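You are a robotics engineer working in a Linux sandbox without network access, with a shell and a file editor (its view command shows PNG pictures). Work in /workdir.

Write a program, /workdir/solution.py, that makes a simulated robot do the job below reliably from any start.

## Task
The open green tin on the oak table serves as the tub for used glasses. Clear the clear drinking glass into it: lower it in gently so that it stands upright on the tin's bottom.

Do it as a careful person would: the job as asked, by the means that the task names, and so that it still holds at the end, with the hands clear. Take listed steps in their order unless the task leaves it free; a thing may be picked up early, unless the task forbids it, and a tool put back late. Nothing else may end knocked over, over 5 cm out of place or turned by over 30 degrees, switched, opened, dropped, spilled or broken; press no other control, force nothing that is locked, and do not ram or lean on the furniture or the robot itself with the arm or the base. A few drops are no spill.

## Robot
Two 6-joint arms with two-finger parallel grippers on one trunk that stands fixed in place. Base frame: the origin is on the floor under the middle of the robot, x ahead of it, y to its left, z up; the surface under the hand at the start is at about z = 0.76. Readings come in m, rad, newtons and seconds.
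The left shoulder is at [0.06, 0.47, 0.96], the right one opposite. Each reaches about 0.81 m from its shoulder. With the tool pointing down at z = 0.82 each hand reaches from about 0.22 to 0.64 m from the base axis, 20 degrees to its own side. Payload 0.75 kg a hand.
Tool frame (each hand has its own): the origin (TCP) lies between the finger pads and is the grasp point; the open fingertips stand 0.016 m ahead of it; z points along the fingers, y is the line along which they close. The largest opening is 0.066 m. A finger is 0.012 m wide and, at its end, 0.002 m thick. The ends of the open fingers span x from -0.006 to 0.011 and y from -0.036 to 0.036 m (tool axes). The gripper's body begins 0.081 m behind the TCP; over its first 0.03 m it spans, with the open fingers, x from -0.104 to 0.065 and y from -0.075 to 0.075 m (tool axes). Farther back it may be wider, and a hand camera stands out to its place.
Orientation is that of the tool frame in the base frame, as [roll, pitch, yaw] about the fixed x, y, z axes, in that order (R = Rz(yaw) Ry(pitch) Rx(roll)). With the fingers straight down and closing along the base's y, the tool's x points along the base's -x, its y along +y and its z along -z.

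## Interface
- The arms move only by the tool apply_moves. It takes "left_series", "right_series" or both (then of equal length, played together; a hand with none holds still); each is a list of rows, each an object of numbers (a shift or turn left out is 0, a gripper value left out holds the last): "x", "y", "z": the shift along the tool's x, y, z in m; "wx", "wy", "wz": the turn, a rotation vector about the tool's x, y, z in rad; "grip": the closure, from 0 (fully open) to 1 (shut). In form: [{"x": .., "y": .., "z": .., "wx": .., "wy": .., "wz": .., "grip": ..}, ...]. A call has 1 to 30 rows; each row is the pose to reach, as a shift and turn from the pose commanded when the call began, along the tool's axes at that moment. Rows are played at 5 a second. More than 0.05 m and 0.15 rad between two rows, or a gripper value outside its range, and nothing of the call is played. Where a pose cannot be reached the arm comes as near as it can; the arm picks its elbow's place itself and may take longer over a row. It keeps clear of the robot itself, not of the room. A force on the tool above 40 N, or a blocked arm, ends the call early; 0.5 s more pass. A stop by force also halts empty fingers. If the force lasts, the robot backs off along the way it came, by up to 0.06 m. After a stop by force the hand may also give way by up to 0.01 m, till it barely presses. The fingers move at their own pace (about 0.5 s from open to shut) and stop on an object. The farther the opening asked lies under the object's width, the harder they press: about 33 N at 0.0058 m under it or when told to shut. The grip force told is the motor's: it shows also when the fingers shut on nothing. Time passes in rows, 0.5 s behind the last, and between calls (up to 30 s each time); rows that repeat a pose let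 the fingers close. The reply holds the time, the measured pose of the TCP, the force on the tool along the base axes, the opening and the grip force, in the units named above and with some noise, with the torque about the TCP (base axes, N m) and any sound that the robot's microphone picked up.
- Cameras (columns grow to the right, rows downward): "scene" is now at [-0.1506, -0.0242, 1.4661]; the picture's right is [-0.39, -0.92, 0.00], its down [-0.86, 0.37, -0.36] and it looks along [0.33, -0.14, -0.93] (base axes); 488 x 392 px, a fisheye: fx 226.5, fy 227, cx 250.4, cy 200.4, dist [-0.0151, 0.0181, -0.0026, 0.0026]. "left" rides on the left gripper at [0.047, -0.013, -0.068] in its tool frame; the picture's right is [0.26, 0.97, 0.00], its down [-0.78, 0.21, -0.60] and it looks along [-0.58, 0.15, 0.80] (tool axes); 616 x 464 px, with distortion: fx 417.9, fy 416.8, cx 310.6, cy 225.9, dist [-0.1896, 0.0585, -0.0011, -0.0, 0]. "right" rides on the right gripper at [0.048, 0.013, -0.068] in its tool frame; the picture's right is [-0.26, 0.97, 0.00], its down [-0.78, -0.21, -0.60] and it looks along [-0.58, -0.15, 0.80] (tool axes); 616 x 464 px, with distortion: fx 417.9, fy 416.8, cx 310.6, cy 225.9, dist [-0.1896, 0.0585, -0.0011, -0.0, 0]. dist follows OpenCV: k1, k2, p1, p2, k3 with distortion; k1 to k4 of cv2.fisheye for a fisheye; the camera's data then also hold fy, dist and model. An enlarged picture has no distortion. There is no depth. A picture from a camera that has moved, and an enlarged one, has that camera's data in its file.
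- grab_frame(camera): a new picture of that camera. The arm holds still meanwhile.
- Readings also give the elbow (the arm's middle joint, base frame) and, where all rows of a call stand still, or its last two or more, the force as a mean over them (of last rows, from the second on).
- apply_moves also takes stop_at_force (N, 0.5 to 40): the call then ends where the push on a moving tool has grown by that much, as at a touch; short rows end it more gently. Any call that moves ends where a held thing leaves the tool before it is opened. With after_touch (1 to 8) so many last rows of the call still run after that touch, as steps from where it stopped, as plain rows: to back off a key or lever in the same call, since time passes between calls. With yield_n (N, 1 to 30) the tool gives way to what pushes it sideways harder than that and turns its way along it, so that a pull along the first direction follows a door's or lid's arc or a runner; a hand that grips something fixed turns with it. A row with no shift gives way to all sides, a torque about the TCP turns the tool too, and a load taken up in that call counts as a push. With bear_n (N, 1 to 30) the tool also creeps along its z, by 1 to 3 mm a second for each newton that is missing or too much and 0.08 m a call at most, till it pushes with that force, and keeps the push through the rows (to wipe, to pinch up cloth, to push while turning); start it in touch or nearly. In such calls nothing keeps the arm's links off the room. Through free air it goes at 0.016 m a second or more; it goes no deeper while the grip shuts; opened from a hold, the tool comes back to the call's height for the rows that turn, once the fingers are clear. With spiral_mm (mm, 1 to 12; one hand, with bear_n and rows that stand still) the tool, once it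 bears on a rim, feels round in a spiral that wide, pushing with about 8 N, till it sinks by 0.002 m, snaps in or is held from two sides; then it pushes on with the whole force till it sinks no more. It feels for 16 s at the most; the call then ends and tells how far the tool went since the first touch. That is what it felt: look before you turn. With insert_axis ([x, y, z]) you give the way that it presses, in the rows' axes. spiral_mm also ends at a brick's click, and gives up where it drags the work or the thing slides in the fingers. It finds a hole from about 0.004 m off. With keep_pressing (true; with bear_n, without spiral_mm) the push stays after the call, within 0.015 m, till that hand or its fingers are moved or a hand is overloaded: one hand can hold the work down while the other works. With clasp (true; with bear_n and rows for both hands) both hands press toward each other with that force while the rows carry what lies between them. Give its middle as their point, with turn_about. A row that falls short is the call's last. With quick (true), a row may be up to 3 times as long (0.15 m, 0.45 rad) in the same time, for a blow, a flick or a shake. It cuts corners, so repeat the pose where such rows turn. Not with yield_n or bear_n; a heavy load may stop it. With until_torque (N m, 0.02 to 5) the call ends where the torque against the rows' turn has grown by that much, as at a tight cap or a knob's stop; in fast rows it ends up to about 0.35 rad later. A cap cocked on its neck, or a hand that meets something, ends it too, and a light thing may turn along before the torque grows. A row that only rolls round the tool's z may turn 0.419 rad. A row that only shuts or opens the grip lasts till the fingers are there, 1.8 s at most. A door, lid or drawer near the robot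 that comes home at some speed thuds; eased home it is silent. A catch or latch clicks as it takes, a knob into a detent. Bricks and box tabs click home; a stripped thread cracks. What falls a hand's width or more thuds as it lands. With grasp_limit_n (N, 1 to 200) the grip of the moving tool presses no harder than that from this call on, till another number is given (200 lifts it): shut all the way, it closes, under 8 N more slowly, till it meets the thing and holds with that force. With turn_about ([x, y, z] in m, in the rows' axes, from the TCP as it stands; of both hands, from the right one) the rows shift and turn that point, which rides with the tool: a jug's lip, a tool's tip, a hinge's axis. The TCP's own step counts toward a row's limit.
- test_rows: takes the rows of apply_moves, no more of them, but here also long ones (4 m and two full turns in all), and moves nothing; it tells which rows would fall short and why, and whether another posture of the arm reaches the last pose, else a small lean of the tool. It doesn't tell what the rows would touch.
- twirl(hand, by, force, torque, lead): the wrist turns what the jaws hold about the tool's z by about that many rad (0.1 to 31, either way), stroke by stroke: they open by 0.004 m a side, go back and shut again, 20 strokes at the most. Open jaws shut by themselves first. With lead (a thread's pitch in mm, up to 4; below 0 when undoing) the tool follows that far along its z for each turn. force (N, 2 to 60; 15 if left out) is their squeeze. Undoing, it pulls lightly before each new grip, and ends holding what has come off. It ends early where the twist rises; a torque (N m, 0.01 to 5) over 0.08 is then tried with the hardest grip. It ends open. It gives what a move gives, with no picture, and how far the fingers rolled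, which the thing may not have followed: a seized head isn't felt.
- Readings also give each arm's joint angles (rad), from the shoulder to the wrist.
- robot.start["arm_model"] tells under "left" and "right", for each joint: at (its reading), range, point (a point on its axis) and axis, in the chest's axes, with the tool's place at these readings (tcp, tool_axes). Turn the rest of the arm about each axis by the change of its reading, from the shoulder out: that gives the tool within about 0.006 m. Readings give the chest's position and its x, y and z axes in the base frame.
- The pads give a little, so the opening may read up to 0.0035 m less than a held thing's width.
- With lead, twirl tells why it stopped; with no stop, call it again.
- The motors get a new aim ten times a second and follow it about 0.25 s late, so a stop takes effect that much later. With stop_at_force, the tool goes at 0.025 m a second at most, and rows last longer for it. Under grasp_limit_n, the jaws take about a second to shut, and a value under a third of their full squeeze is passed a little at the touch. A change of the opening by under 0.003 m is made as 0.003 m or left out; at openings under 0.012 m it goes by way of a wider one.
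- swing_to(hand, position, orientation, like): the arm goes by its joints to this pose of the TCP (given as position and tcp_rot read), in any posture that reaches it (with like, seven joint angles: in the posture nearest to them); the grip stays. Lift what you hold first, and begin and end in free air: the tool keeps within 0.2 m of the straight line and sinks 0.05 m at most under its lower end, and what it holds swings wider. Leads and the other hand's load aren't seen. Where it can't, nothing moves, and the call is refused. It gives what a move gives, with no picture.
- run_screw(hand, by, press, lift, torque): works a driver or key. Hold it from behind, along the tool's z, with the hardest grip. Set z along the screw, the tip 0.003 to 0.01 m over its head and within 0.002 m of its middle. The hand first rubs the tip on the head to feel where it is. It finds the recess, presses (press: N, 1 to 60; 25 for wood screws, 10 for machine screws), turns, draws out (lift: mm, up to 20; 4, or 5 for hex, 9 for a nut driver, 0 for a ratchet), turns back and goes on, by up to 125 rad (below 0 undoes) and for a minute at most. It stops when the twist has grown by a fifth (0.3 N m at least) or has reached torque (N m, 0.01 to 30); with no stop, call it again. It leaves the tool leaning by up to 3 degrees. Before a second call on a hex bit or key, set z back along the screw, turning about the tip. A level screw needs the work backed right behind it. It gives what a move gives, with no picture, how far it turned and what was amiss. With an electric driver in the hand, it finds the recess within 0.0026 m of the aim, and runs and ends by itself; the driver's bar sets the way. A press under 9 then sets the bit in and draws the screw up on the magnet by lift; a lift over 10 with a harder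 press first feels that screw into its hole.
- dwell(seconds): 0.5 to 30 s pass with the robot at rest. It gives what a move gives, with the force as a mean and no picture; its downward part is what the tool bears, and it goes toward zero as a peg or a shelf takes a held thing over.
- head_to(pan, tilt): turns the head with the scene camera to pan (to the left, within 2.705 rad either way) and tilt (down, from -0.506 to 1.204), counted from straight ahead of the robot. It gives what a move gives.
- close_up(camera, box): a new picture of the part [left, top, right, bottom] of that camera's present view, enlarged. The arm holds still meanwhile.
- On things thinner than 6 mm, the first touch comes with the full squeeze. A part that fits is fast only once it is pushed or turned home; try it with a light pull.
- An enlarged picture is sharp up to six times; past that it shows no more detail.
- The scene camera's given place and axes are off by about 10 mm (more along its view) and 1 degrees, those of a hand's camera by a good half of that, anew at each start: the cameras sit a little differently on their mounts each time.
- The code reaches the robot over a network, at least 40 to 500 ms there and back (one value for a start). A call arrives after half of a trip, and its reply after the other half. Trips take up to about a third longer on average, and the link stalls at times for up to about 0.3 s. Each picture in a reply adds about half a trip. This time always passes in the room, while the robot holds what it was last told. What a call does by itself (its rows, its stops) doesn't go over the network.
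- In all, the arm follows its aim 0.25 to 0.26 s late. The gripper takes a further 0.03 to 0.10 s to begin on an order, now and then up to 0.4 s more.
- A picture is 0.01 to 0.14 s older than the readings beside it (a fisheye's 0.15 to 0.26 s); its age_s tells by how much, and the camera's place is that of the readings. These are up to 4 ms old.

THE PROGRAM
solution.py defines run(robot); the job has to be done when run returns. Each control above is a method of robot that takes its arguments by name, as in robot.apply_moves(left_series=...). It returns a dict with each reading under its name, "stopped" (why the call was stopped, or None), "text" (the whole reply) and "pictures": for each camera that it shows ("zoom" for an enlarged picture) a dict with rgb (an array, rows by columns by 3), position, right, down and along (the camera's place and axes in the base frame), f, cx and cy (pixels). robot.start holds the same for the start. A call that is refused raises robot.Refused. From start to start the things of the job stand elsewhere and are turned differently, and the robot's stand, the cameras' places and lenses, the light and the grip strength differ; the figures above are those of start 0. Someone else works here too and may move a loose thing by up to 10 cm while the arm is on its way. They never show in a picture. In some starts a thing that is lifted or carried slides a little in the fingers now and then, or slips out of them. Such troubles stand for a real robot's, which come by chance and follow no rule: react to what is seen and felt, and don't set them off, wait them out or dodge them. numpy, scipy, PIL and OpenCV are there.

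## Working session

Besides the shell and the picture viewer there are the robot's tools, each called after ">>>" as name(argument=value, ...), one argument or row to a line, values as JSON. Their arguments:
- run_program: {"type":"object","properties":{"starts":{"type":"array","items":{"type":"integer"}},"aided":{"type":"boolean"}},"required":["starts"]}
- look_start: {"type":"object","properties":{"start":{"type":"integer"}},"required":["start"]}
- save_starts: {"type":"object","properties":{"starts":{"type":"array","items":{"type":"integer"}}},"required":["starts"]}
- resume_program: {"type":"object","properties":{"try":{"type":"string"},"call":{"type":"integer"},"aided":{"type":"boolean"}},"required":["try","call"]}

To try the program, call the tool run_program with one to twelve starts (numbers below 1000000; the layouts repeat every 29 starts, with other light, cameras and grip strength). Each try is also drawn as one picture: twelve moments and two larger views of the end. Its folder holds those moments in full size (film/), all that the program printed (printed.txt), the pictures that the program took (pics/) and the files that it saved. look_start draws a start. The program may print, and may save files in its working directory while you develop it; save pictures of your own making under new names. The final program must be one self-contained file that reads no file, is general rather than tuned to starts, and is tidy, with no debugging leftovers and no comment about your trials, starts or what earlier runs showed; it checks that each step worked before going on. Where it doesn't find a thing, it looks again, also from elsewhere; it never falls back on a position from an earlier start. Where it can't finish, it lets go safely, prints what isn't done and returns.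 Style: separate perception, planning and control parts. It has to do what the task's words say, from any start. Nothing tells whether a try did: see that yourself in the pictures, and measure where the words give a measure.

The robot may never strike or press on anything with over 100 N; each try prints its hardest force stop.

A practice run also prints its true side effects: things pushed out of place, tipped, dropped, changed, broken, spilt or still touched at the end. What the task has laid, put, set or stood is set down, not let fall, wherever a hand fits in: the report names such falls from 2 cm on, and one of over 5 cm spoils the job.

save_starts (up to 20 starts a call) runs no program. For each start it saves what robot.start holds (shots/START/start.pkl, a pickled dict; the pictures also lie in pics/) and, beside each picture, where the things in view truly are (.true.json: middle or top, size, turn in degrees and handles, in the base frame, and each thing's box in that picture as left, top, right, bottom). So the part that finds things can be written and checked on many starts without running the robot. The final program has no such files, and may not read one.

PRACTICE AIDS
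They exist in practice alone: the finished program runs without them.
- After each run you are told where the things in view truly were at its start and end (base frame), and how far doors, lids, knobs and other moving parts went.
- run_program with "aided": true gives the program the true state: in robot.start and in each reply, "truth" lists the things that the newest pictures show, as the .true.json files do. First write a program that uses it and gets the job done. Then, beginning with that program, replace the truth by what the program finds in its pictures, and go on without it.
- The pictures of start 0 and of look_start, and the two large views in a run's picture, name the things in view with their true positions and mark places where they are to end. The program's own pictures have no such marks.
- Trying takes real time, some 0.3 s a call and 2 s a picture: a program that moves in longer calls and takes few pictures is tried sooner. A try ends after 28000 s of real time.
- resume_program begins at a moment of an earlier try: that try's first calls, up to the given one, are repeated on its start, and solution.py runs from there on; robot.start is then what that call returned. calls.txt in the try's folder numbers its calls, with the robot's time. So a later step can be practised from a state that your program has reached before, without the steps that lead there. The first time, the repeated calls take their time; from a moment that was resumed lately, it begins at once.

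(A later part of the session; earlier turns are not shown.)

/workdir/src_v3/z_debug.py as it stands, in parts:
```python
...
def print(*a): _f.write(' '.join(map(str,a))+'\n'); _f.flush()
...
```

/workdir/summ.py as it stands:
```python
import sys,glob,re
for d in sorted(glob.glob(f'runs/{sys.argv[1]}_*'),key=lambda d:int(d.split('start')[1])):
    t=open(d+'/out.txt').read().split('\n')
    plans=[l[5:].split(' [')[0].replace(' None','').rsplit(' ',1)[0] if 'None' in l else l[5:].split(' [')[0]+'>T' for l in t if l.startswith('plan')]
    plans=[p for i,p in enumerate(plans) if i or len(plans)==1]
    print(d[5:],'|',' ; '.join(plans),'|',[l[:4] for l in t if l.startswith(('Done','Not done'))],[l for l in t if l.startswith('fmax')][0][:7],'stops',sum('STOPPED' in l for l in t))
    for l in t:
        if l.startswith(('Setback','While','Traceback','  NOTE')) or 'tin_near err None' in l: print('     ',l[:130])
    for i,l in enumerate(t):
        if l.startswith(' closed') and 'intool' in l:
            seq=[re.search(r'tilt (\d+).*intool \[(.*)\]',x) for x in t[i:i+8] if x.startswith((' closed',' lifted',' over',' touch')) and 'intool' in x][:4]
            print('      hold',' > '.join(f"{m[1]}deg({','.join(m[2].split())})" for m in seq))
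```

>>> run_program(
  starts=[220,222,223,224,226,227,228,229,231,205,206,214],
)

```text
start 220: the program ran to its end; ended at 72 s after 54 calls; force stops 0; side effects: none; picture: runs/025_start220/film.png
truly, at the start (base frame, m): tumbler middle [0.509, -0.225, 0.806], turned 13.0 degrees; games tin middle [0.318, 0.058, 0.802], turned 67.0 degrees; remote power key middle [0.55, 0.236, 0.784], slid to -0.0 (shut 0.0, open 0.002)
truly, at the end (base frame, m): tumbler middle [0.322, 0.065, 0.81], turned -12.0 degrees; games tin middle [0.318, 0.058, 0.802], turned 67.0 degrees; lid middle [0.37, 0.55, 0.777], turned 90.0 degrees; teaspoon middle [0.59, -0.476, 0.767], turned 170.0 degrees
truly, parts that move: remote power key slides from 0 (shut) to 2 (open) mm: -0 at the start, -0 to -0 on the way, -0 at the end; spray trigger turns from 0 (shut) to 20 (open) degrees: -0 at the start, -0 to -0 on the way, -0 at the end; remote louder key slides from 0 (shut) to 2 (open) mm: -0 at the start, -0 to -0 on the way, -0 at the end; remote channel key slides from 0 (shut) to 2 (open) mm: -0 at the start, -0 to -0 on the way, -0 at the end; remote quieter key slides from 0 (shut) to 2 (open) mm: -0 at the start, -0 to -0 on the way, -0 at the end; remote mute key slides from 0 (shut) to 2 (open) mm: -0 at the start, -0 to -0 on the way, -0 at the end; left table drawer slides from 0 (shut) to 330 (open) mm: 0 at the start, 0 to 0 on the way, 0 at the end

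start 222: the program ran to its end; ended at 75 s after 61 calls; force stops 0; side effects: none; picture: runs/025_start222/film.png
truly, at the start (base frame, m): tumbler middle [0.386, -0.124, 0.806], turned -7.0 degrees; games tin middle [0.469, 0.146, 0.802], turned -26.0 degrees; remote power key middle [0.505, 0.322, 0.784], slid to -0.0 (shut 0.0, open 0.002); remote louder key middle [0.539, 0.32, 0.784], slid to -0.0 (shut 0.0, open 0.002); remote channel key middle [0.539, 0.34, 0.784], slid to -0.0 (shut 0.0, open 0.002); remote quieter key middle [0.563, 0.32, 0.784], slid to -0.0 (shut 0.0, open 0.002); remote mute key middle [0.563, 0.34, 0.784], slid to -0.0 (shut 0.0, open 0.002)
truly, at the end (base frame, m): tumbler middle [0.456, 0.145, 0.81], turned 3.0 degrees; games tin middle [0.469, 0.146, 0.802], turned -26.0 degrees; lid middle [0.42, 0.6, 0.777], turned 90.0 degrees; mug middle [0.555, -0.51, 0.807], turned -120.0 degrees; remote power key middle [0.505, 0.322, 0.784], slid to -0.0 (shut 0.0, open 0.002); teaspoon middle [0.545, -0.39, 0.767], turned 170.0 degrees; remote channel key middle [0.539, 0.34, 0.784], slid to -0.0 (shut 0.0, open 0.002); remote louder key middle [0.539, 0.32, 0.784], slid to -0.0 (shut 0.0, open 0.002); mug middle [0.555, -0.67, 0.807], turned -70.0 degrees; remote mute key middle [0.563, 0.34, 0.784], slid to -0.0 (shut 0.0, open 0.002)
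truly, parts that move: remote power key slides from 0 (shut) to 2 (open) mm: -0 at the start, -0 to -0 on the way, -0 at the end; remote louder key slides from 0 (shut) to 2 (open) mm: -0 at the start, -0 to -0 on the way, -0 at the end; remote channel key slides from 0 (shut) to 2 (open) mm: -0 at the start, -0 to -0 on the way, -0 at the end; remote quieter key slides from 0 (shut) to 2 (open) mm: -0 at the start, -0 to -0 on the way, -0 at the end; remote mute key slides from 0 (shut) to 2 (open) mm: -0 at the start, -0 to -0 on the way, -0 at the end; left table drawer slides from 0 (shut) to 330 (open) mm: 0 at the start, 0 to 0 on the way, 0 at the end; right table drawer slides from 0 (shut) to 330 (open) mm: 0 at the start, 0 to 0 on the way, 0 at the end

start 223: the program ran to its end; ended at 85 s after 61 calls; force stops 0; side effects: none; picture: runs/025_start223/film.png
truly, at the start (base frame, m): tumbler middle [0.38, -0.151, 0.806], turned 99.0 degrees; games tin middle [0.419, 0.091, 0.802], turned -100.0 degrees
truly, at the end (base frame, m): tumbler middle [0.416, 0.082, 0.81], turned 59.0 degrees; games tin middle [0.419, 0.091, 0.802], turned -100.0 degrees; lid middle [0.42, 0.6, 0.777], turned 90.0 degrees
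truly, parts that move: right table drawer slides from 0 (shut) to 330 (open) mm: 0 at the start, 0 to 0 on the way, 0 at the end; remote power key slides from 0 (shut) to 2 (open) mm: -0 at the start, -0 to -0 on the way, -0 at the end; remote louder key slides from 0 (shut) to 2 (open) mm: -0 at the start, -0 to -0 on the way, -0 at the end; remote channel key slides from 0 (shut) to 2 (open) mm: -0 at the start, -0 to -0 on the way, -0 at the end; remote quieter key slides from 0 (shut) to 2 (open) mm: -0 at the start, -0 to -0 on the way, -0 at the end; remote mute key slides from 0 (shut) to 2 (open) mm: -0 at the start, -0 to -0 on the way, -0 at the end; left table drawer slides from 0 (shut) to 330 (open) mm: 0 at the start, 0 to 0 on the way, 0 at the end

start 224: the program ran to its end; ended at 81 s after 69 calls; force stops 0; side effects: none; picture: runs/025_start224/film.png
truly, at the start (base frame, m): tumbler middle [0.422, -0.108, 0.806], turned -170.0 degrees; games tin middle [0.374, 0.066, 0.802], turned -12.0 degrees; remote power key middle [0.591, 0.272, 0.784], slid to -0.0 (shut 0.0, open 0.002); remote louder key middle [0.625, 0.27, 0.784], slid to -0.0 (shut 0.0, open 0.002); remote channel key middle [0.625, 0.29, 0.784], slid to -0.0 (shut 0.0, open 0.002); remote quieter key middle [0.649, 0.27, 0.784], slid to -0.0 (shut 0.0, open 0.002); remote mute key middle [0.649, 0.29, 0.784], slid to -0.0 (shut 0.0, open 0.002); sponge middle [0.6, 0.4, 0.776]; television remote middle [0.66, 0.28, 0.772], turned 180.0 degrees; lid middle [0.37, 0.55, 0.777], turned 90.0 degrees
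truly, at the end (base frame, m): tumbler middle [0.361, 0.083, 0.81], turned 171.0 degrees; games tin middle [0.374, 0.066, 0.802], turned -12.0 degrees; lid middle [0.37, 0.55, 0.777], turned 90.0 degrees
truly, parts that move: remote power key slides from 0 (shut) to 2 (open) mm: -0 at the start, -0 to -0 on the way, -0 at the end; remote louder key slides from 0 (shut) to 2 (open) mm: -0 at the start, -0 to -0 on the way, -0 at the end; remote channel key slides from 0 (shut) to 2 (open) mm: -0 at the start, -0 to -0 on the way, -0 at the end; remote quieter key slides from 0 (shut) to 2 (open) mm: -0 at the start, -0 to -0 on the way, -0 at the end; remote mute key slides from 0 (shut) to 2 (open) mm: -0 at the start, -0 to -0 on the way, -0 at the end; spray trigger turns from 0 (shut) to 20 (open) degrees: -0 at the start, -0 to -0 on the way, -0 at the end

start 226: the program ran to its end; ended at 78 s after 57 calls; force stops 0; side effects: none; picture: runs/025_start226/film.png
truly, at the start (base frame, m): tumbler middle [0.308, -0.175, 0.806], turned 49.0 degrees; games tin middle [0.361, 0.072, 0.802], turned 82.0 degrees; remote power key middle [0.504, 0.222, 0.784], slid to -0.0 (shut 0.0, open 0.002); remote louder key middle [0.538, 0.22, 0.784], slid to -0.0 (shut 0.0, open 0.002); remote channel key middle [0.538, 0.24, 0.784], slid to -0.0 (shut 0.0, open 0.002); remote quieter key middle [0.562, 0.22, 0.784], slid to -0.0 (shut 0.0, open 0.002); remote mute key middle [0.562, 0.24, 0.784], slid to -0.0 (shut 0.0, open 0.002); television remote middle [0.573, 0.23, 0.772], turned 180.0 degrees
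truly, at the end (base frame, m): tumbler middle [0.36, 0.074, 0.81], turned 15.0 degrees; games tin middle [0.361, 0.072, 0.802], turned 82.0 degrees; lid middle [0.37, 0.5, 0.777], turned 90.0 degrees; teaspoon middle [0.544, -0.49, 0.767], turned 170.0 degrees; mug middle [0.554, -0.61, 0.807], turned -120.0 degrees; surface cleaner spray middle [0.62, 0.62, 0.895], turned -90.0 degrees
truly, parts that move: remote power key slides from 0 (shut) to 2 (open) mm: -0 at the start, -0 to -0 on the way, -0 at the end; remote louder key slides from 0 (shut) to 2 (open) mm: -0 at the start, -0 to -0 on the way, -0 at the end; remote channel key slides from 0 (shut) to 2 (open) mm: -0 at the start, -0 to -0 on the way, -0 at the end; remote quieter key slides from 0 (shut) to 2 (open) mm: -0 at the start, -0 to -0 on the way, -0 at the end; remote mute key slides from 0 (shut) to 2 (open) mm: -0 at the start, -0 to -0 on the way, -0 at the end; spray trigger turns from 0 (shut) to 20 (open) degrees: -0 at the start, -0 to -0 on the way, -0 at the end; left table drawer slides from 0 (shut) to 330 (open) mm: 0 at the start, 0 to 0 on the way, 0 at the end

start 227: the program ran to its end; ended at 123 s after 109 calls; force stops 0; side effects: none; picture: runs/025_start227/film.png
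truly, at the start (base frame, m): tumbler middle [0.641, 0.344, 0.806], turned 49.0 degrees; games tin middle [0.542, 0.641, 0.802], turned -97.0 degrees
truly, at the end (base frame, m): tumbler middle [0.546, 0.636, 0.81], turned 44.0 degrees; games tin middle [0.542, 0.641, 0.802], turned -97.0 degrees; remote power key middle [0.427, 0.812, 0.784], slid to -0.0 (shut 0.0, open 0.002)
truly, parts that move: remote power key slides from 0 (shut) to 2 (open) mm: -0 at the start, -0 to -0 on the way, -0 at the end; remote louder key slides from 0 (shut) to 2 (open) mm: -0 at the start, -0 to -0 on the way, -0 at the end; remote channel key slides from 0 (shut) to 2 (open) mm: -0 at the start, -0 to -0 on the way, -0 at the end; remote quieter key slides from 0 (shut) to 2 (open) mm: -0 at the start, -0 to -0 on the way, -0 at the end; remote mute key slides from 0 (shut) to 2 (open) mm: -0 at the start, -0 to -0 on the way, -0 at the end; right table drawer slides from 0 (shut) to 330 (open) mm: 0 at the start, 0 to 0 on the way, 0 at the end; left table drawer slides from 0 (shut) to 330 (open) mm: 0 at the start, 0 to 0 on the way, 0 at the end

start 228: the program ran to its end; ended at 68 s after 57 calls; force stops 0; side effects: none; picture: runs/025_start228/film.png
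truly, at the start (base frame, m): tumbler middle [0.293, -0.212, 0.806], turned 144.0 degrees; games tin middle [0.399, 0.012, 0.802], turned -143.0 degrees; remote power key middle [0.472, 0.272, 0.784], slid to -0.0 (shut 0.0, open 0.002); remote louder key middle [0.506, 0.27, 0.784], slid to -0.0 (shut 0.0, open 0.002); remote channel key middle [0.506, 0.29, 0.784], slid to -0.0 (shut 0.0, open 0.002); remote quieter key middle [0.53, 0.27, 0.784], slid to -0.0 (shut 0.0, open 0.002); remote mute key middle [0.53, 0.29, 0.784], slid to -0.0 (shut 0.0, open 0.002); television remote middle [0.541, 0.28, 0.772], turned 180.0 degrees
truly, at the end (base frame, m): tumbler middle [0.4, 0.016, 0.81], turned 108.0 degrees; games tin middle [0.399, 0.012, 0.802], turned -143.0 degrees; lid middle [0.37, 0.55, 0.777], turned 90.0 degrees; mug middle [0.522, -0.56, 0.807], turned -120.0 degrees; teaspoon middle [0.512, -0.44, 0.767], turned 170.0 degrees; remote power key middle [0.472, 0.272, 0.784], slid to -0.0 (shut 0.0, open 0.002); remote channel key middle [0.506, 0.29, 0.784], slid to -0.0 (shut 0.0, open 0.002); remote louder key middle [0.506, 0.27, 0.784], slid to -0.0 (shut 0.0, open 0.002); remote mute key middle [0.53, 0.29, 0.784], slid to -0.0 (shut 0.0, open 0.002); mug middle [0.522, -0.72, 0.807], turned -70.0 degrees; remote quieter key middle [0.53, 0.27, 0.784], slid to -0.0 (shut 0.0, open 0.002)
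truly, parts that move: remote power key slides from 0 (shut) to 2 (open) mm: -0 at the start, -0 to -0 on the way, -0 at the end; remote louder key slides from 0 (shut) to 2 (open) mm: -0 at the start, -0 to -0 on the way, -0 at the end; remote channel key slides from 0 (shut) to 2 (open) mm: -0 at the start, -0 to -0 on the way, -0 at the end; remote quieter key slides from 0 (shut) to 2 (open) mm: -0 at the start, -0 to -0 on the way, -0 at the end; remote mute key slides from 0 (shut) to 2 (open) mm: -0 at the start, -0 to -0 on the way, -0 at the end; spray trigger turns from 0 (shut) to 20 (open) degrees: -0 at the start, -0 to -0 on the way, -0 at the end

start 229: the program ran to its end; ended at 72 s after 65 calls; force stops 0; side effects: none; picture: runs/025_start229/film.png
truly, at the start (base frame, m): tumbler middle [0.391, -0.656, 0.806], turned -100.0 degrees; games tin middle [0.612, -0.405, 0.802], turned 49.0 degrees
truly, at the end (base frame, m): tumbler middle [0.618, -0.4, 0.81], turned -104.0 degrees; games tin middle [0.612, -0.405, 0.802], turned 49.0 degrees
truly, parts that move: remote power key slides from 0 (shut) to 2 (open) mm: -0 at the start, -0 to -0 on the way, -0 at the end; remote louder key slides from 0 (shut) to 2 (open) mm: -0 at the start, -0 to -0 on the way, -0 at the end; right table drawer slides from 0 (shut) to 330 (open) mm: 0 at the start, 0 to 0 on the way, 0 at the end; remote quieter key slides from 0 (shut) to 2 (open) mm: -0 at the start, -0 to -0 on the way, -0 at the end; remote channel key slides from 0 (shut) to 2 (open) mm: -0 at the start, -0 to -0 on the way, -0 at the end; remote mute key slides from 0 (shut) to 2 (open) mm: -0 at the start, -0 to -0 on the way, -0 at the end; left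 table drawer slides from 0 (shut) to 330 (open) mm: 0 at the start, 0 to 0 on the way, 0 at the end

start 231: the program ran to its end; ended at 99 s after 77 calls; force stops 0; side effects: none; picture: runs/025_start231/film.png
truly, at the start (base frame, m): tumbler middle [0.327, -0.083, 0.806], turned -131.0 degrees; games tin middle [0.328, 0.12, 0.802], turned -9.0 degrees; remote power key middle [0.489, 0.272, 0.784], slid to -0.0 (shut 0.0, open 0.002); remote louder key middle [0.523, 0.27, 0.784], slid to -0.0 (shut 0.0, open 0.002); remote channel key middle [0.523, 0.29, 0.784], slid to -0.0 (shut 0.0, open 0.002); remote quieter key middle [0.547, 0.27, 0.784], slid to -0.0 (shut 0.0, open 0.002); remote mute key middle [0.547, 0.29, 0.784], slid to -0.0 (shut 0.0, open 0.002); television remote middle [0.558, 0.28, 0.772], turned -180.0 degrees; sponge middle [0.6, 0.4, 0.776]; lid middle [0.37, 0.55, 0.777], turned 90.0 degrees
truly, at the end (base frame, m): tumbler middle [0.32, 0.119, 0.81], turned -151.0 degrees; games tin middle [0.328, 0.12, 0.802], turned -9.0 degrees; lid middle [0.37, 0.55, 0.777], turned 90.0 degrees; teaspoon middle [0.529, -0.44, 0.767], turned 170.0 degrees; mug middle [0.539, -0.559, 0.807], turned -120.0 degrees; remote power key middle [0.489, 0.272, 0.784], slid to -0.0 (shut 0.0, open 0.002); remote channel key middle [0.523, 0.29, 0.784], slid to -0.0 (shut 0.0, open 0.002); remote louder key middle [0.523, 0.27, 0.784], slid to -0.0 (shut 0.0, open 0.002)
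truly, parts that move: remote power key slides from 0 (shut) to 2 (open) mm: -0 at the start, -0 to -0 on the way, -0 at the end; remote louder key slides from 0 (shut) to 2 (open) mm: -0 at the start, -0 to -0 on the way, -0 at the end; remote channel key slides from 0 (shut) to 2 (open) mm: -0 at the start, -0 to -0 on the way, -0 at the end; remote quieter key slides from 0 (shut) to 2 (open) mm: -0 at the start, -0 to -0 on the way, -0 at the end; remote mute key slides from 0 (shut) to 2 (open) mm: -0 at the start, -0 to -0 on the way, -0 at the end; spray trigger turns from 0 (shut) to 20 (open) degrees: -0 at the start, -0 to -0 on the way, -0 at the end; left table drawer slides from 0 (shut) to 330 (open) mm: 0 at the start, 0 to 0 on the way, 0 at the end

start 205: the program ran to its end; ended at 148 s after 120 calls; force stops 0; side effects: none; picture: runs/025_start205/film.png
truly, at the start (base frame, m): tumbler middle [0.705, -0.156, 0.806], turned 67.0 degrees; games tin middle [0.683, 0.189, 0.802], turned 144.0 degrees
truly, at the end (base frame, m): tumbler middle [0.66, 0.195, 0.81], turned 58.0 degrees; games tin middle [0.683, 0.189, 0.802], turned 144.0 degrees
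truly, parts that move: right table drawer slides from 0 (shut) to 330 (open) mm: 0 at the start, 0 to 0 on the way, 0 at the end; remote louder key slides from 0 (shut) to 2 (open) mm: -0 at the start, -0 to -0 on the way, -0 at the end; remote channel key slides from 0 (shut) to 2 (open) mm: -0 at the start, -0 to -0 on the way, -0 at the end; remote quieter key slides from 0 (shut) to 2 (open) mm: -0 at the start, -0 to -0 on the way, -0 at the end; remote mute key slides from 0 (shut) to 2 (open) mm: -0 at the start, -0 to -0 on the way, -0 at the end; left table drawer slides from 0 (shut) to 330 (open) mm: 0 at the start, 0 to 0 on the way, 0 at the end; remote power key slides from 0 (shut) to 2 (open) mm: -0 at the start, -0 to -0 on the way, -0 at the end

start 206: the program ran to its end; ended at 69 s after 56 calls; force stops 0; side effects: none; picture: runs/025_start206/film.png
truly, at the start (base frame, m): tumbler middle [0.343, -0.101, 0.806], turned 2.0 degrees; games tin middle [0.408, 0.141, 0.802], turned 161.0 degrees; remote louder key middle [0.634, 0.448, 0.784], slid to -0.0 (shut 0.0, open 0.002); remote channel key middle [0.634, 0.468, 0.784], slid to -0.0 (shut 0.0, open 0.002)
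truly, at the end (base frame, m): tumbler middle [0.427, 0.145, 0.81], turned 45.0 degrees; games tin middle [0.408, 0.141, 0.802], turned 161.0 degrees; lid middle [0.42, 0.7, 0.777], turned 90.0 degrees
truly, parts that move: remote louder key slides from 0 (shut) to 2 (open) mm: -0 at the start, -0 to -0 on the way, -0 at the end; remote channel key slides from 0 (shut) to 2 (open) mm: -0 at the start, -0 to -0 on the way, -0 at the end; remote power key slides from 0 (shut) to 2 (open) mm: -0 at the start, -0 to -0 on the way, -0 at the end; right table drawer slides from 0 (shut) to 330 (open) mm: 0 at the start, 0 to 0 on the way, 0 at the end; remote quieter key slides from 0 (shut) to 2 (open) mm: -0 at the start, -0 to -0 on the way, -0 at the end; remote mute key slides from 0 (shut) to 2 (open) mm: -0 at the start, -0 to -0 on the way, -0 at the end; left table drawer slides from 0 (shut) to 330 (open) mm: 0 at the start, 0 to 0 on the way, 0 at the end

start 214: the program ran to its end; ended at 85 s after 57 calls; force stops 0; side effects: none; picture: runs/025_start214/film.png
truly, at the start (base frame, m): tumbler middle [0.447, -0.094, 0.806], turned -1.0 degrees; games tin middle [0.338, 0.098, 0.802], turned 40.0 degrees; remote power key middle [0.473, 0.372, 0.784], slid to -0.0 (shut 0.0, open 0.002); remote louder key middle [0.507, 0.37, 0.784], slid to -0.0 (shut 0.0, open 0.002); remote channel key middle [0.507, 0.39, 0.784], slid to -0.0 (shut 0.0, open 0.002); remote quieter key middle [0.531, 0.37, 0.784], slid to -0.0 (shut 0.0, open 0.002); remote mute key middle [0.531, 0.39, 0.784], slid to -0.0 (shut 0.0, open 0.002); television remote middle [0.542, 0.38, 0.772], turned -180.0 degrees
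truly, at the end (base frame, m): tumbler middle [0.32, 0.108, 0.81], turned -1.0 degrees; games tin middle [0.338, 0.098, 0.802], turned 40.0 degrees; lid middle [0.37, 0.65, 0.777], turned 90.0 degrees; remote power key middle [0.473, 0.372, 0.784], slid to -0.0 (shut 0.0, open 0.002); mug middle [0.523, -0.459, 0.807], turned -120.0 degrees; remote channel key middle [0.507, 0.39, 0.784], slid to -0.0 (shut 0.0, open 0.002); remote louder key middle [0.507, 0.37, 0.784], slid to -0.0 (shut 0.0, open 0.002); mug middle [0.523, -0.62, 0.807], turned -70.0 degrees; remote mute key middle [0.531, 0.39, 0.784], slid to -0.0 (shut 0.0, open 0.002); teaspoon middle [0.513, -0.34, 0.767], turned 170.0 degrees; remote quieter key middle [0.531, 0.37, 0.784], slid to -0.0 (shut 0.0, open 0.002); television remote middle [0.542, 0.38, 0.772], turned -180.0 degrees
truly, parts that move: remote power key slides from 0 (shut) to 2 (open) mm: -0 at the start, -0 to -0 on the way, -0 at the end; remote louder key slides from 0 (shut) to 2 (open) mm: -0 at the start, -0 to -0 on the way, -0 at the end; remote channel key slides from 0 (shut) to 2 (open) mm: -0 at the start, -0 to -0 on the way, -0 at the end; remote quieter key slides from 0 (shut) to 2 (open) mm: -0 at the start, -0 to -0 on the way, -0 at the end; remote mute key slides from 0 (shut) to 2 (open) mm: -0 at the start, -0 to -0 on the way, -0 at the end; left table drawer slides from 0 (shut) to 330 (open) mm: 0 at the start, 0 to 0 on the way, 0 at the end
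```

```bash
cd /workdir; python3 summ.py 025 | uniq; grep -h "touch left" runs/025_*/out.txt; cp -r src src_v4
```

```text
025_start205 | right 47.5 -1>T ; right 52.5 -1>T ; left 42.5 -1 | ['Done'] fmax 39 stops 1
      Setback: the glass slipped out of the fingers.
025_start206 | left 20.0 1 | ['Done'] fmax 30 stops 0
025_start214 | right 25.0 -1 | ['Done'] fmax 34 stops 0
025_start220 | right 5.0 -1 | ['Done'] fmax 26 stops 0
025_start222 | left 27.5 1 | ['Done'] fmax 30 stops 0
025_start223 | right 30.0 -1 | ['Done'] fmax 31 stops 0
025_start224 | right 22.5 -1 ; right 22.5 -1 | ['Done'] fmax 33 stops 0
      Setback: the glass is no longer where it was seen.
025_start226 | right 20.0 -1 | ['Done'] fmax 30 stops 0
025_start227 | left 0.0 1 | ['Done'] fmax 27 stops 0
        tin_near err None
025_start228 | right 10.0 -1 | ['Done'] fmax 28 stops 0
025_start229 | right 0.0 -1 ; right 0.0 -1 | ['Done'] fmax 26 stops 0
      Setback: the glass is no longer where it was seen.
025_start231 | left 12.5 1 ; right 27.5 -1 ; right 25.0 -1 | ['Done'] fmax 32 stops 0
      Setback: the glass is no longer where it was seen.
 touch left 0.0019 t78.7 gap 0.0059 F 7.1 tcp [627   3 853] str 0.584
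 touch left -0.0028 t136.7 gap 0.005 F 8.2 tcp [655 186 848] str 0.516
 touch left 0.0029 t58.4 gap 0.0025 F 9.8 tcp [437 159 837] str 0.407
 touch left 0.0005 t70.5 gap 0.0045 F 8.2 tcp [350  89 832] str 0.547
 touch left 0.0004 t59.9 gap 0.0041 F 9.0 tcp [329  18 822] str 0.532
 touch left -0.0018 t64.1 gap 0.0061 F 8.2 tcp [483 167 841] str 0.416
 touch left -0.0000 t71.3 gap 0.0045 F 8.9 tcp [439  53 836] str 0.556
 touch left -0.0013 t69.4 gap 0.0046 F 6.8 tcp [386  49 828] str 0.542
 touch left -0.0000 t63.7 gap 0.0048 F 7.7 tcp [377  49 830] str 0.538
 touch left 0.0012 t59.8 gap 0.003 F 9.8 tcp [535 672 820] str 0.508
 touch left -0.0016 t56.2 gap 0.0036 F 6.7 tcp [408 -16 821] str 0.535
 touch left -0.0025 t60.2 gap 0.0034 F 9.9 tcp [ 600 -433  817] str 0.525
 touch left -0.0048 t85.5 gap 0.0052 F 8.5 tcp [355  88 828] str 0.550
```

View /workdir/runs/025_start205/film.png

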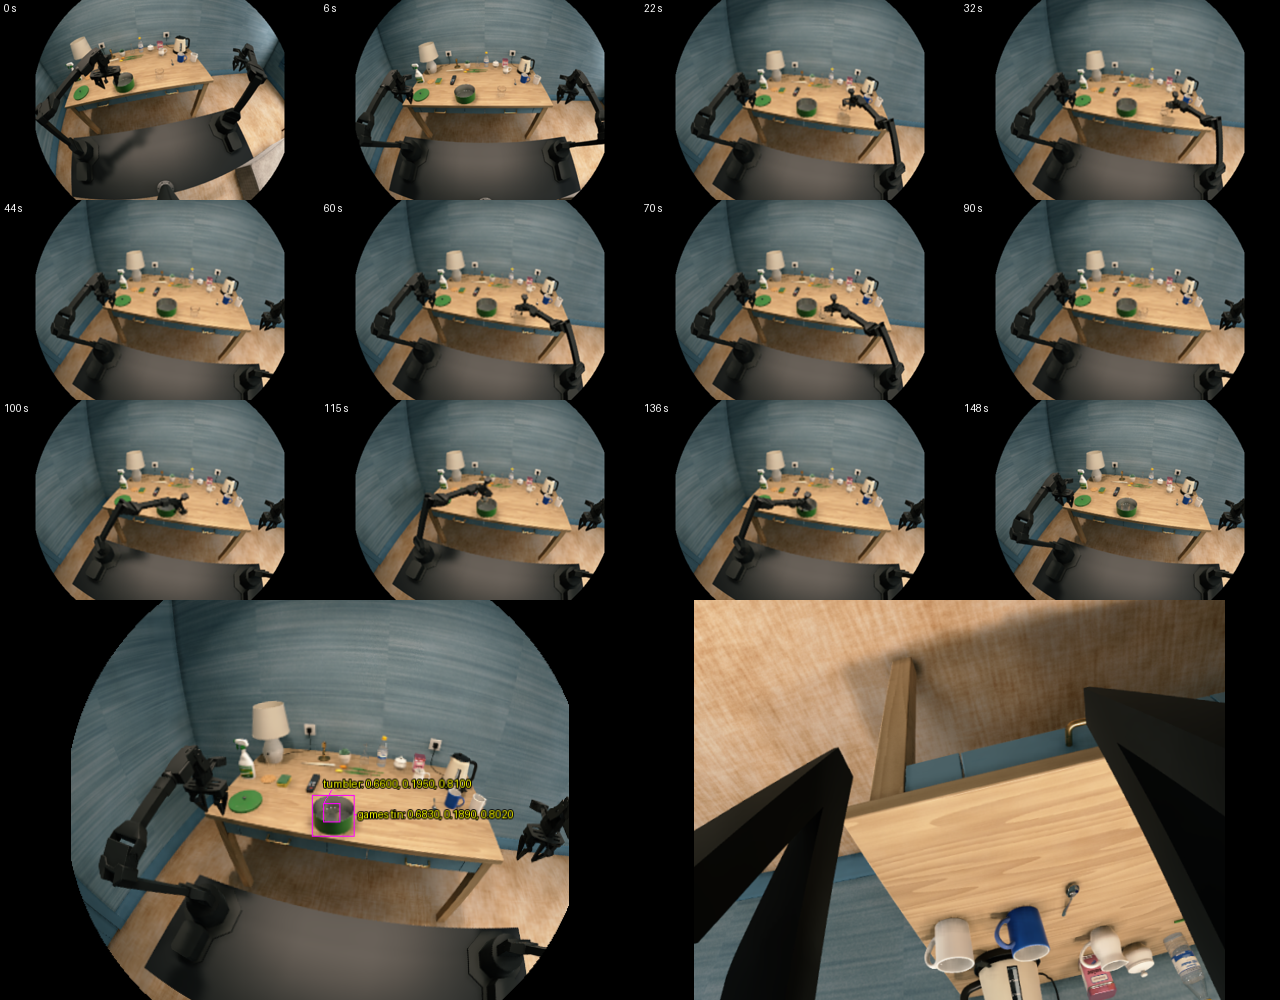

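```bash
cd /workdir; cat runs/025_start227/out.txt; cut -c1-60 runs/025_start227/calls.txt | tr '\n' ';' | cut -c1-2500; cat sheet.py
```

```text
survey t 6.8 glass [634 339 852] err ? tin [532 635 845] err ? tilt None
plan left 0.0 1 None left
  locate [541 641 841] err ? skew [ 0.7 -1.2 -0.3] off [-1  4  4] 0.99
align shift [10  6 16] tin err ?
survey t 12.8 glass [644 345 852] err ? tin [541 641 845] err ? tilt None
plan left 0.0 1 None left
  locate [633 344 849] err ? skew [ 0.3 -3.1 -0. ] off [-1  5  4] 1.0
  locate [638 344 850] err ? skew [ 1.4 -3.6  0.2] off [-1  5  4] 1.0
 preclose t29.9 gap 0.066 F 3.0 tcp [625 378 816] str 0.550
 closed t31.4 gap 0.003 F 2.8 tcp [626 378 817] str 0.551
  hold lean 0.0
 lifted t35.8 gap 0.003 F -11.7 tcp [619 379 942] str 0.564
  tin_near err ?
  tin_near err ?
 over t41.8 gap 0.003 F 1.8 tcp [533 674 944] str 0.535
 touch left 0.0012 t59.8 gap 0.003 F 9.8 tcp [535 672 820] str 0.508
 released t65.0 gap 0.0421 F -6.6 tcp [522 666 904] str 0.511
  tin_near err None
  tin_near err None
  tin_near err None
  tin_near err None
  tin_near err None
  tin_near err None
  tin_near err None
survey t 122.3 glass [550 640 852] err ? tin [542 642 845] err ? tilt None
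Done: the glass stands upright in the tin.
fmax 27 END None None None
1 1.6 s apply_moves;2 3.3 s apply_moves;3 4.8 s head_to;4 4.9 s grab_frame;5 6.8 s head_to;6 7.0 s grab_frame;7 7.2 s close_up;8 7.5 s close_up;9 8.0 s close_up;10 10.2 s apply_moves;11 10.4 s grab_frame;12 10.8 s close_up;13 12.8 s apply_moves;14 13.0 s close_up;15 13.2 s close_up;16 13.8 s close_up;17 16.9 s apply_moves;18 17.1 s grab_frame;19 20.0 s apply_moves;20 20.2 s grab_frame;21 21.6 s apply_moves;22 22.9 s apply_moves;23 24.8 s apply_moves;24 26.0 s apply_moves;25 27.9 s apply_moves;26 29.0 s apply_moves;27 29.9 s apply_moves;28 31.4 s apply_moves;29 33.5 s apply_moves;30 35.8 s apply_moves;31 35.9 s close_up;32 40.7 s apply_moves;33 41.8 s apply_moves;34 42.0 s close_up;35 43.6 s apply_moves;36 45.0 s apply_moves;37 46.5 s apply_moves;38 48.0 s apply_moves;39 49.3 s apply_moves;40 50.5 s apply_moves;41 51.7 s apply_moves;42 52.7 s apply_moves;43 53.6 s apply_moves;44 54.5 s apply_moves;45 55.3 s apply_moves;46 56.2 s apply_moves;47 57.0 s apply_moves;48 57.9 s apply_moves;49 58.9 s apply_moves;50 59.8 s apply_moves;51 60.8 s apply_moves;52 63.7 s apply_moves;53 65.0 s apply_moves;54 66.8 s apply_moves;55 69.7 s apply_moves;56 71.6 s apply_moves;57 71.8 s close_up;58 72.0 s close_up;59 72.5 s close_up;60 73.0 s close_up;61 73.5 s close_up;62 74.0 s close_up;63 74.6 s close_up;64 75.1 s close_up;65 75.6 s close_up;66 76.1 s close_up;67 76.5 s close_up;68 77.0 s close_up;69 77.4 s close_up;70 77.9 s close_up;71 78.3 s close_up;72 78.7 s close_up;73 79.2 s close_up;74 79.7 s close_up;75 84.1 s apply_moves;76 88.1 s apply_moves;77 88.4 s close_up;78 90.3 s head_to;79 90.4 s grab_frame;80 92.7 s head_to;81 92.8 s grab_frame;82 93.1 s close_up;83 94.8 s head_to;84 95.0 s grab_frame;85 95.2 s close_up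;86 97.1 s head_to;87 97.2 s grab_frame;88 97.5 s close_up;89 99.2 s head_to;90 99.4 s grab_frame;91 100.9 s head_to;92 101.0 s grab_frame;93 101.3 s close_up;94 102.8 s head_to;95 103.0 s grab_frame;96 103.2 s close_up;97 104.9 s head_to;98 105.1 s grab_frame;99 105.3 s close_up;100 107.7 s head_to;101 107.8 s grab_frame;102 113.3 s apply_moves;103 118.6 s apply_moves;104 120.3 s head_to;105 120.4 s grab_frame;106 122.3 s head_to;107 122.4 s grab_frame;108 122.7 s close_up;109 123.0 s close_up;
import sys,cv2,numpy as np,glob
d=sys.argv[1]; pats=sys.argv[2:]
fs=[]
for p in pats: fs+=sorted(glob.glob(f'{d}/pics/{p}*.png'))
ims=[]
for f in fs:
    i=cv2.imread(f); s=min(400/i.shape[1],320/i.shape[0]); i=cv2.resize(i,None,fx=s,fy=s,interpolation=cv2.INTER_AREA)
    i=cv2.copyMakeBorder(i,0,320-i.shape[0],0,400-i.shape[1],0); cv2.putText(i,f.split('/')[-1][:-4],(3,16),0,.55,(0,255,255),2); ims.append(i)
while len(ims)%4: ims.append(np.zeros((320,400,3),np.uint8))
cv2.imwrite('view/a.png',np.vstack([np.hstack(ims[k:k+4]) for k in range(0,len(ims),4)]))
```

```bash
cd /workdir; python3 sheet.py runs/025_start227 008 009 059 060 079 082 084 108 109 110 111 116; ls runs/025_start227/pics | grep png | tr '\n' ' '
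```

```text
000_left.png 000_right.png 000_scene.png 004_scene.png 006_scene.png 007_zoom.png 008_zoom.png 009_zoom.png 011_left.png 012_zoom.png 015_zoom.png 016_zoom.png 017_zoom.png 019_left.png 022_left.png 035_zoom.png 039_zoom.png 067_zoom.png 068_zoom.png 069_zoom.png 070_zoom.png 071_zoom.png 072_zoom.png 073_zoom.png 074_zoom.png 076_zoom.png 077_zoom.png 078_zoom.png 079_zoom.png 080_zoom.png 081_zoom.png 082_zoom.png 083_zoom.png 084_zoom.png 085_zoom.png 089_zoom.png 092_scene.png 094_scene.png 095_zoom.png 097_scene.png 098_zoom.png 100_scene.png 101_zoom.png 103_scene.png 105_scene.png 106_zoom.png 108_scene.png 109_zoom.png 111_scene.png 112_zoom.png 114_scene.png 119_scene.png 121_scene.png 122_zoom.png 123_zoom.png 
```

View /workdir/view/a.png

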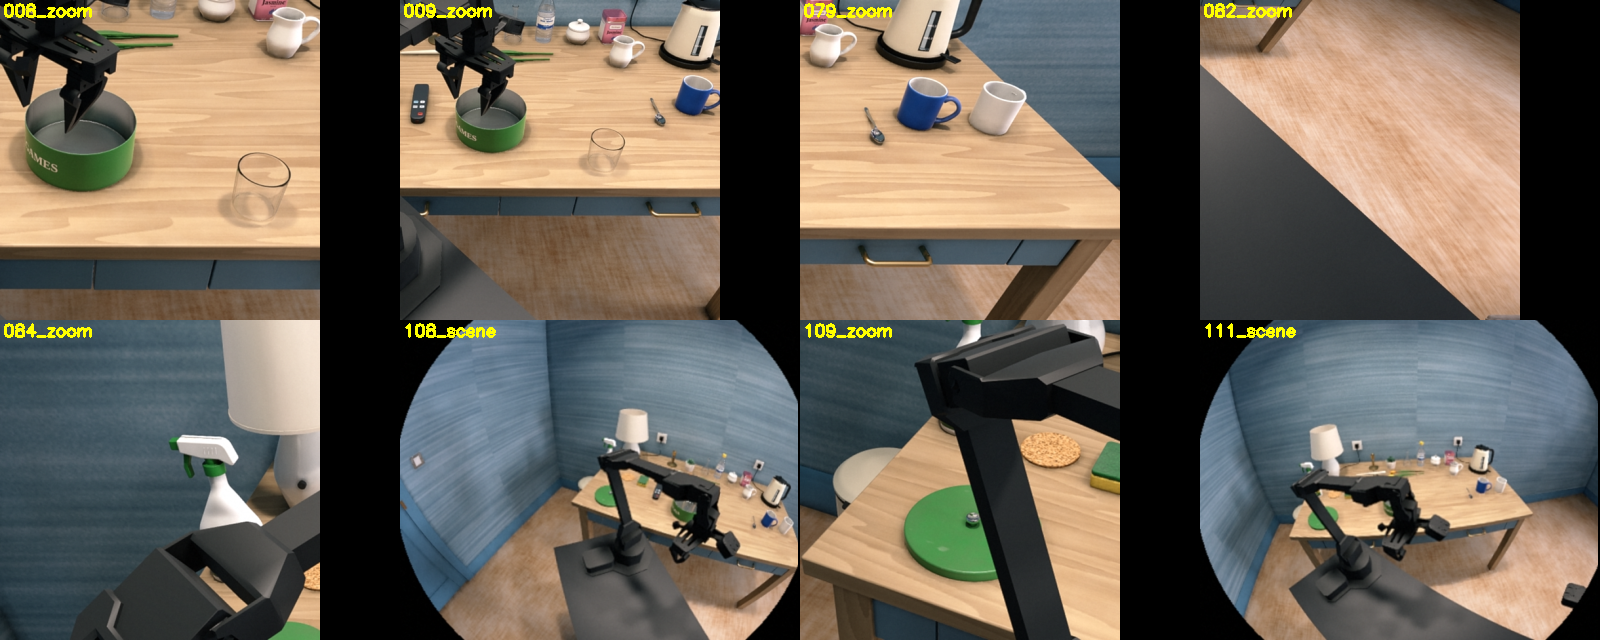

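```bash
cd /workdir; ls runs/024_start127/pics | grep png | sed -n 14,40p | tr '\n' ' '; python3 - <<'E'
import cv2,numpy as np,glob
a=sorted(glob.glob('runs/024_start127/pics/*zoom.png')); 
print([x[-12:-9] for x in a[:16]])
b=[x for x in a if int(x[-12:-9])>42][1]
ims=[cv2.imread(b),cv2.imread('runs/023_start1026/pics/044_zoom.png')]
ims=[cv2.resize(i,(760,760),interpolation=cv2.INTER_CUBIC) for i in ims]
cv2.imwrite('view/a.png',np.hstack(ims)); print(b)
E
cat exp3.py | head -40; cat off3.py | head -30
```

```text
022_right.png 025_right.png 032_right.png 034_right.png 038_right.png 039_zoom.png 042_scene.png 047_zoom.png 048_zoom.png 049_zoom.png 050_zoom.png 051_zoom.png 052_zoom.png 054_zoom.png 055_zoom.png 056_zoom.png 057_zoom.png 058_zoom.png 059_zoom.png 060_zoom.png 062_zoom.png 063_zoom.png 064_zoom.png 065_zoom.png 066_zoom.png 067_zoom.png 068_zoom.png ['008', '009', '010', '014', '017', '018', '019', '039', '047', '048', '049', '050', '051', '052', '054', '055']
runs/024_start127/pics/048_zoom.png

def run(robot):
    link=Link(robot); f=open('out.txt','w')
    spot=np.array([0.61,0.03,0.93])
    for hand in ('left','right'):
        arm=Arm(link,hand); other=Arm(link,'right' if hand=='left' else 'left')
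        other.move(rest_pose(other.hand,0.0),0.24,0.03)
        h=heading_to(hand,spot); R=tool_rotation(h,np.radians(48))
        def at(s,z):
            dz=z+0.2*np.cos(np.radians(48))-0.96
            w=SHOULDERS[hand]+np.sqrt(s*s-dz*dz)*bearing(h)+dz*UP
            return Pose(w+0.2*R[:,2],R)
        def go(*steps):
            p=arm.pose; rad=unit(level(p.wrist-SHOULDERS[hand])); tot=np.zeros(3); rows=[]
            for dr,dz in steps:
                tot=tot+p.rotation.T@(dr*rad+dz*UP); rows.append(dict(zip('xyz',map(float,tot))))
            return bool(link.call('apply_moves',**{hand+'_series':rows})['stopped'])
        arm.step(at(0.5,1.0),0.2)
        for s in (0.56,0.568,0.576,0.584):
            for name,steps in (('A',[(-0.04,0.01)]),('B',[(-0.013,0.004)]*3),('C',[(-0.004,0.001)]*10)):
                for _ in range(2): arm.step(at(s-0.02,0.93),0.1)
                for _ in range(2): arm.step(at(s,0.89),0.05)
                s0=stretch(hand,arm.pose); z0=arm.pose.position[2]
                st=go(*[(0,0.012)]*6)
                s1=stretch(hand,arm.pose); z1=arm.pose.position[2]; F1=np.linalg.norm(arm.reading('contact_force'))
                st2=go(*steps)
                print(hand,name,'s %.3f hoist %s s %.3f dz %.0f F %.0f | retract %s s %.3f dz %.0f F %.0f'%(s0,'STOP' if st else 'ok',s1,1000*(z1-z0),F1,'STOP' if st2 else 'ok',stretch(hand,arm.pose),1000*(arm.pose.position[2]-z1),np.linalg.norm(arm.reading('contact_force'))),file=f,flush=True)
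        arm.step(at(0.5,1.0),0.2)
# offline table map + plan on the 'plan' close-ups of runs:  off3.py run_dir:index ...
import os,sys,glob,pickle,json,cv2,numpy as np
from sol import *
def load(d):
    L=pickle.load(open(d+'/log.pkl','rb')); fs=[f for f in sorted(glob.glob(d+'/pics/*.png')) if not f.split('/')[-1].startswith('000')]
    assert len(fs)==len(L),(len(fs),len(L))
    for e,f in zip(L,fs):
        e['pic']=dict(list(e['pics'].values())[0],rgb=cv2.imread(f)[...,::-1]); e['file']=f
    return L
if __name__=='__main__':
  ims=[]
  for a in sys.argv[1:]:
    d,k=a.split(':'); L=load(glob.glob('runs/'+d)[0]); P=[e for e in L if e['tag']=='plan' and e['name']=='close_up']; e=P[min(int(k),len(P)-1)]
    out=[l for l in open(glob.glob('runs/'+d)[0]+'/out.txt').read().split('\n') if l.startswith('survey')][min(int(k),len(P)-1)]
    import re; n=[np.array(x.split(),float)/1000 for x in re.findall(r'(?:glass|tin) \[([^\]]*)\]',out)]; g,t=n
    v=View(e['pic'],e['shift']); mid=at_height((g+t)/2,TABLE_Z); m=map_table(v,mid,g,float(os.environ.get("TOL",1))); leg=plan_leg(g,t,m,Counter())
    print(a,leg.hold.hand,round(np.degrees(leg.hold.lean)),leg.hold.side,leg.spot,leg.feasible)
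    im=np.dstack([np.nan_to_num(v.rectify(v.rgb[...,c],m.points)) for c in (2,1,0)]).astype(np.uint8); im=cv2.resize(im,None,fx=2,fy=2)
    c=cv2.resize(m.clearance,None,fx=2,fy=2)
    for lv,col in ((0.026,(255,0,0)),(0.048,(0,0,255))):
        cs,_=cv2.findContours((c>lv).astype(np.uint8),cv2.RETR_LIST,cv2.CHAIN_APPROX_NONE); cv2.drawContours(im,cs,-1,col,1)
    for p,col in ((g,(0,255,255)),(leg.spot,(255,0,255))):
        if p is not None: i=(p-m.points[0,0])/0.002; cv2.circle(im,(int(i[1]),int(i[0])),17,col,1)
    ims.append(np.ascontiguousarray(im[::-1,::-1]))
  while len(ims)%4: ims.append(ims[0]*0)
  cv2.imwrite('view/a.png',np.vstack([np.hstack(ims[k:k+4]) for k in range(0,len(ims),4)]))
```

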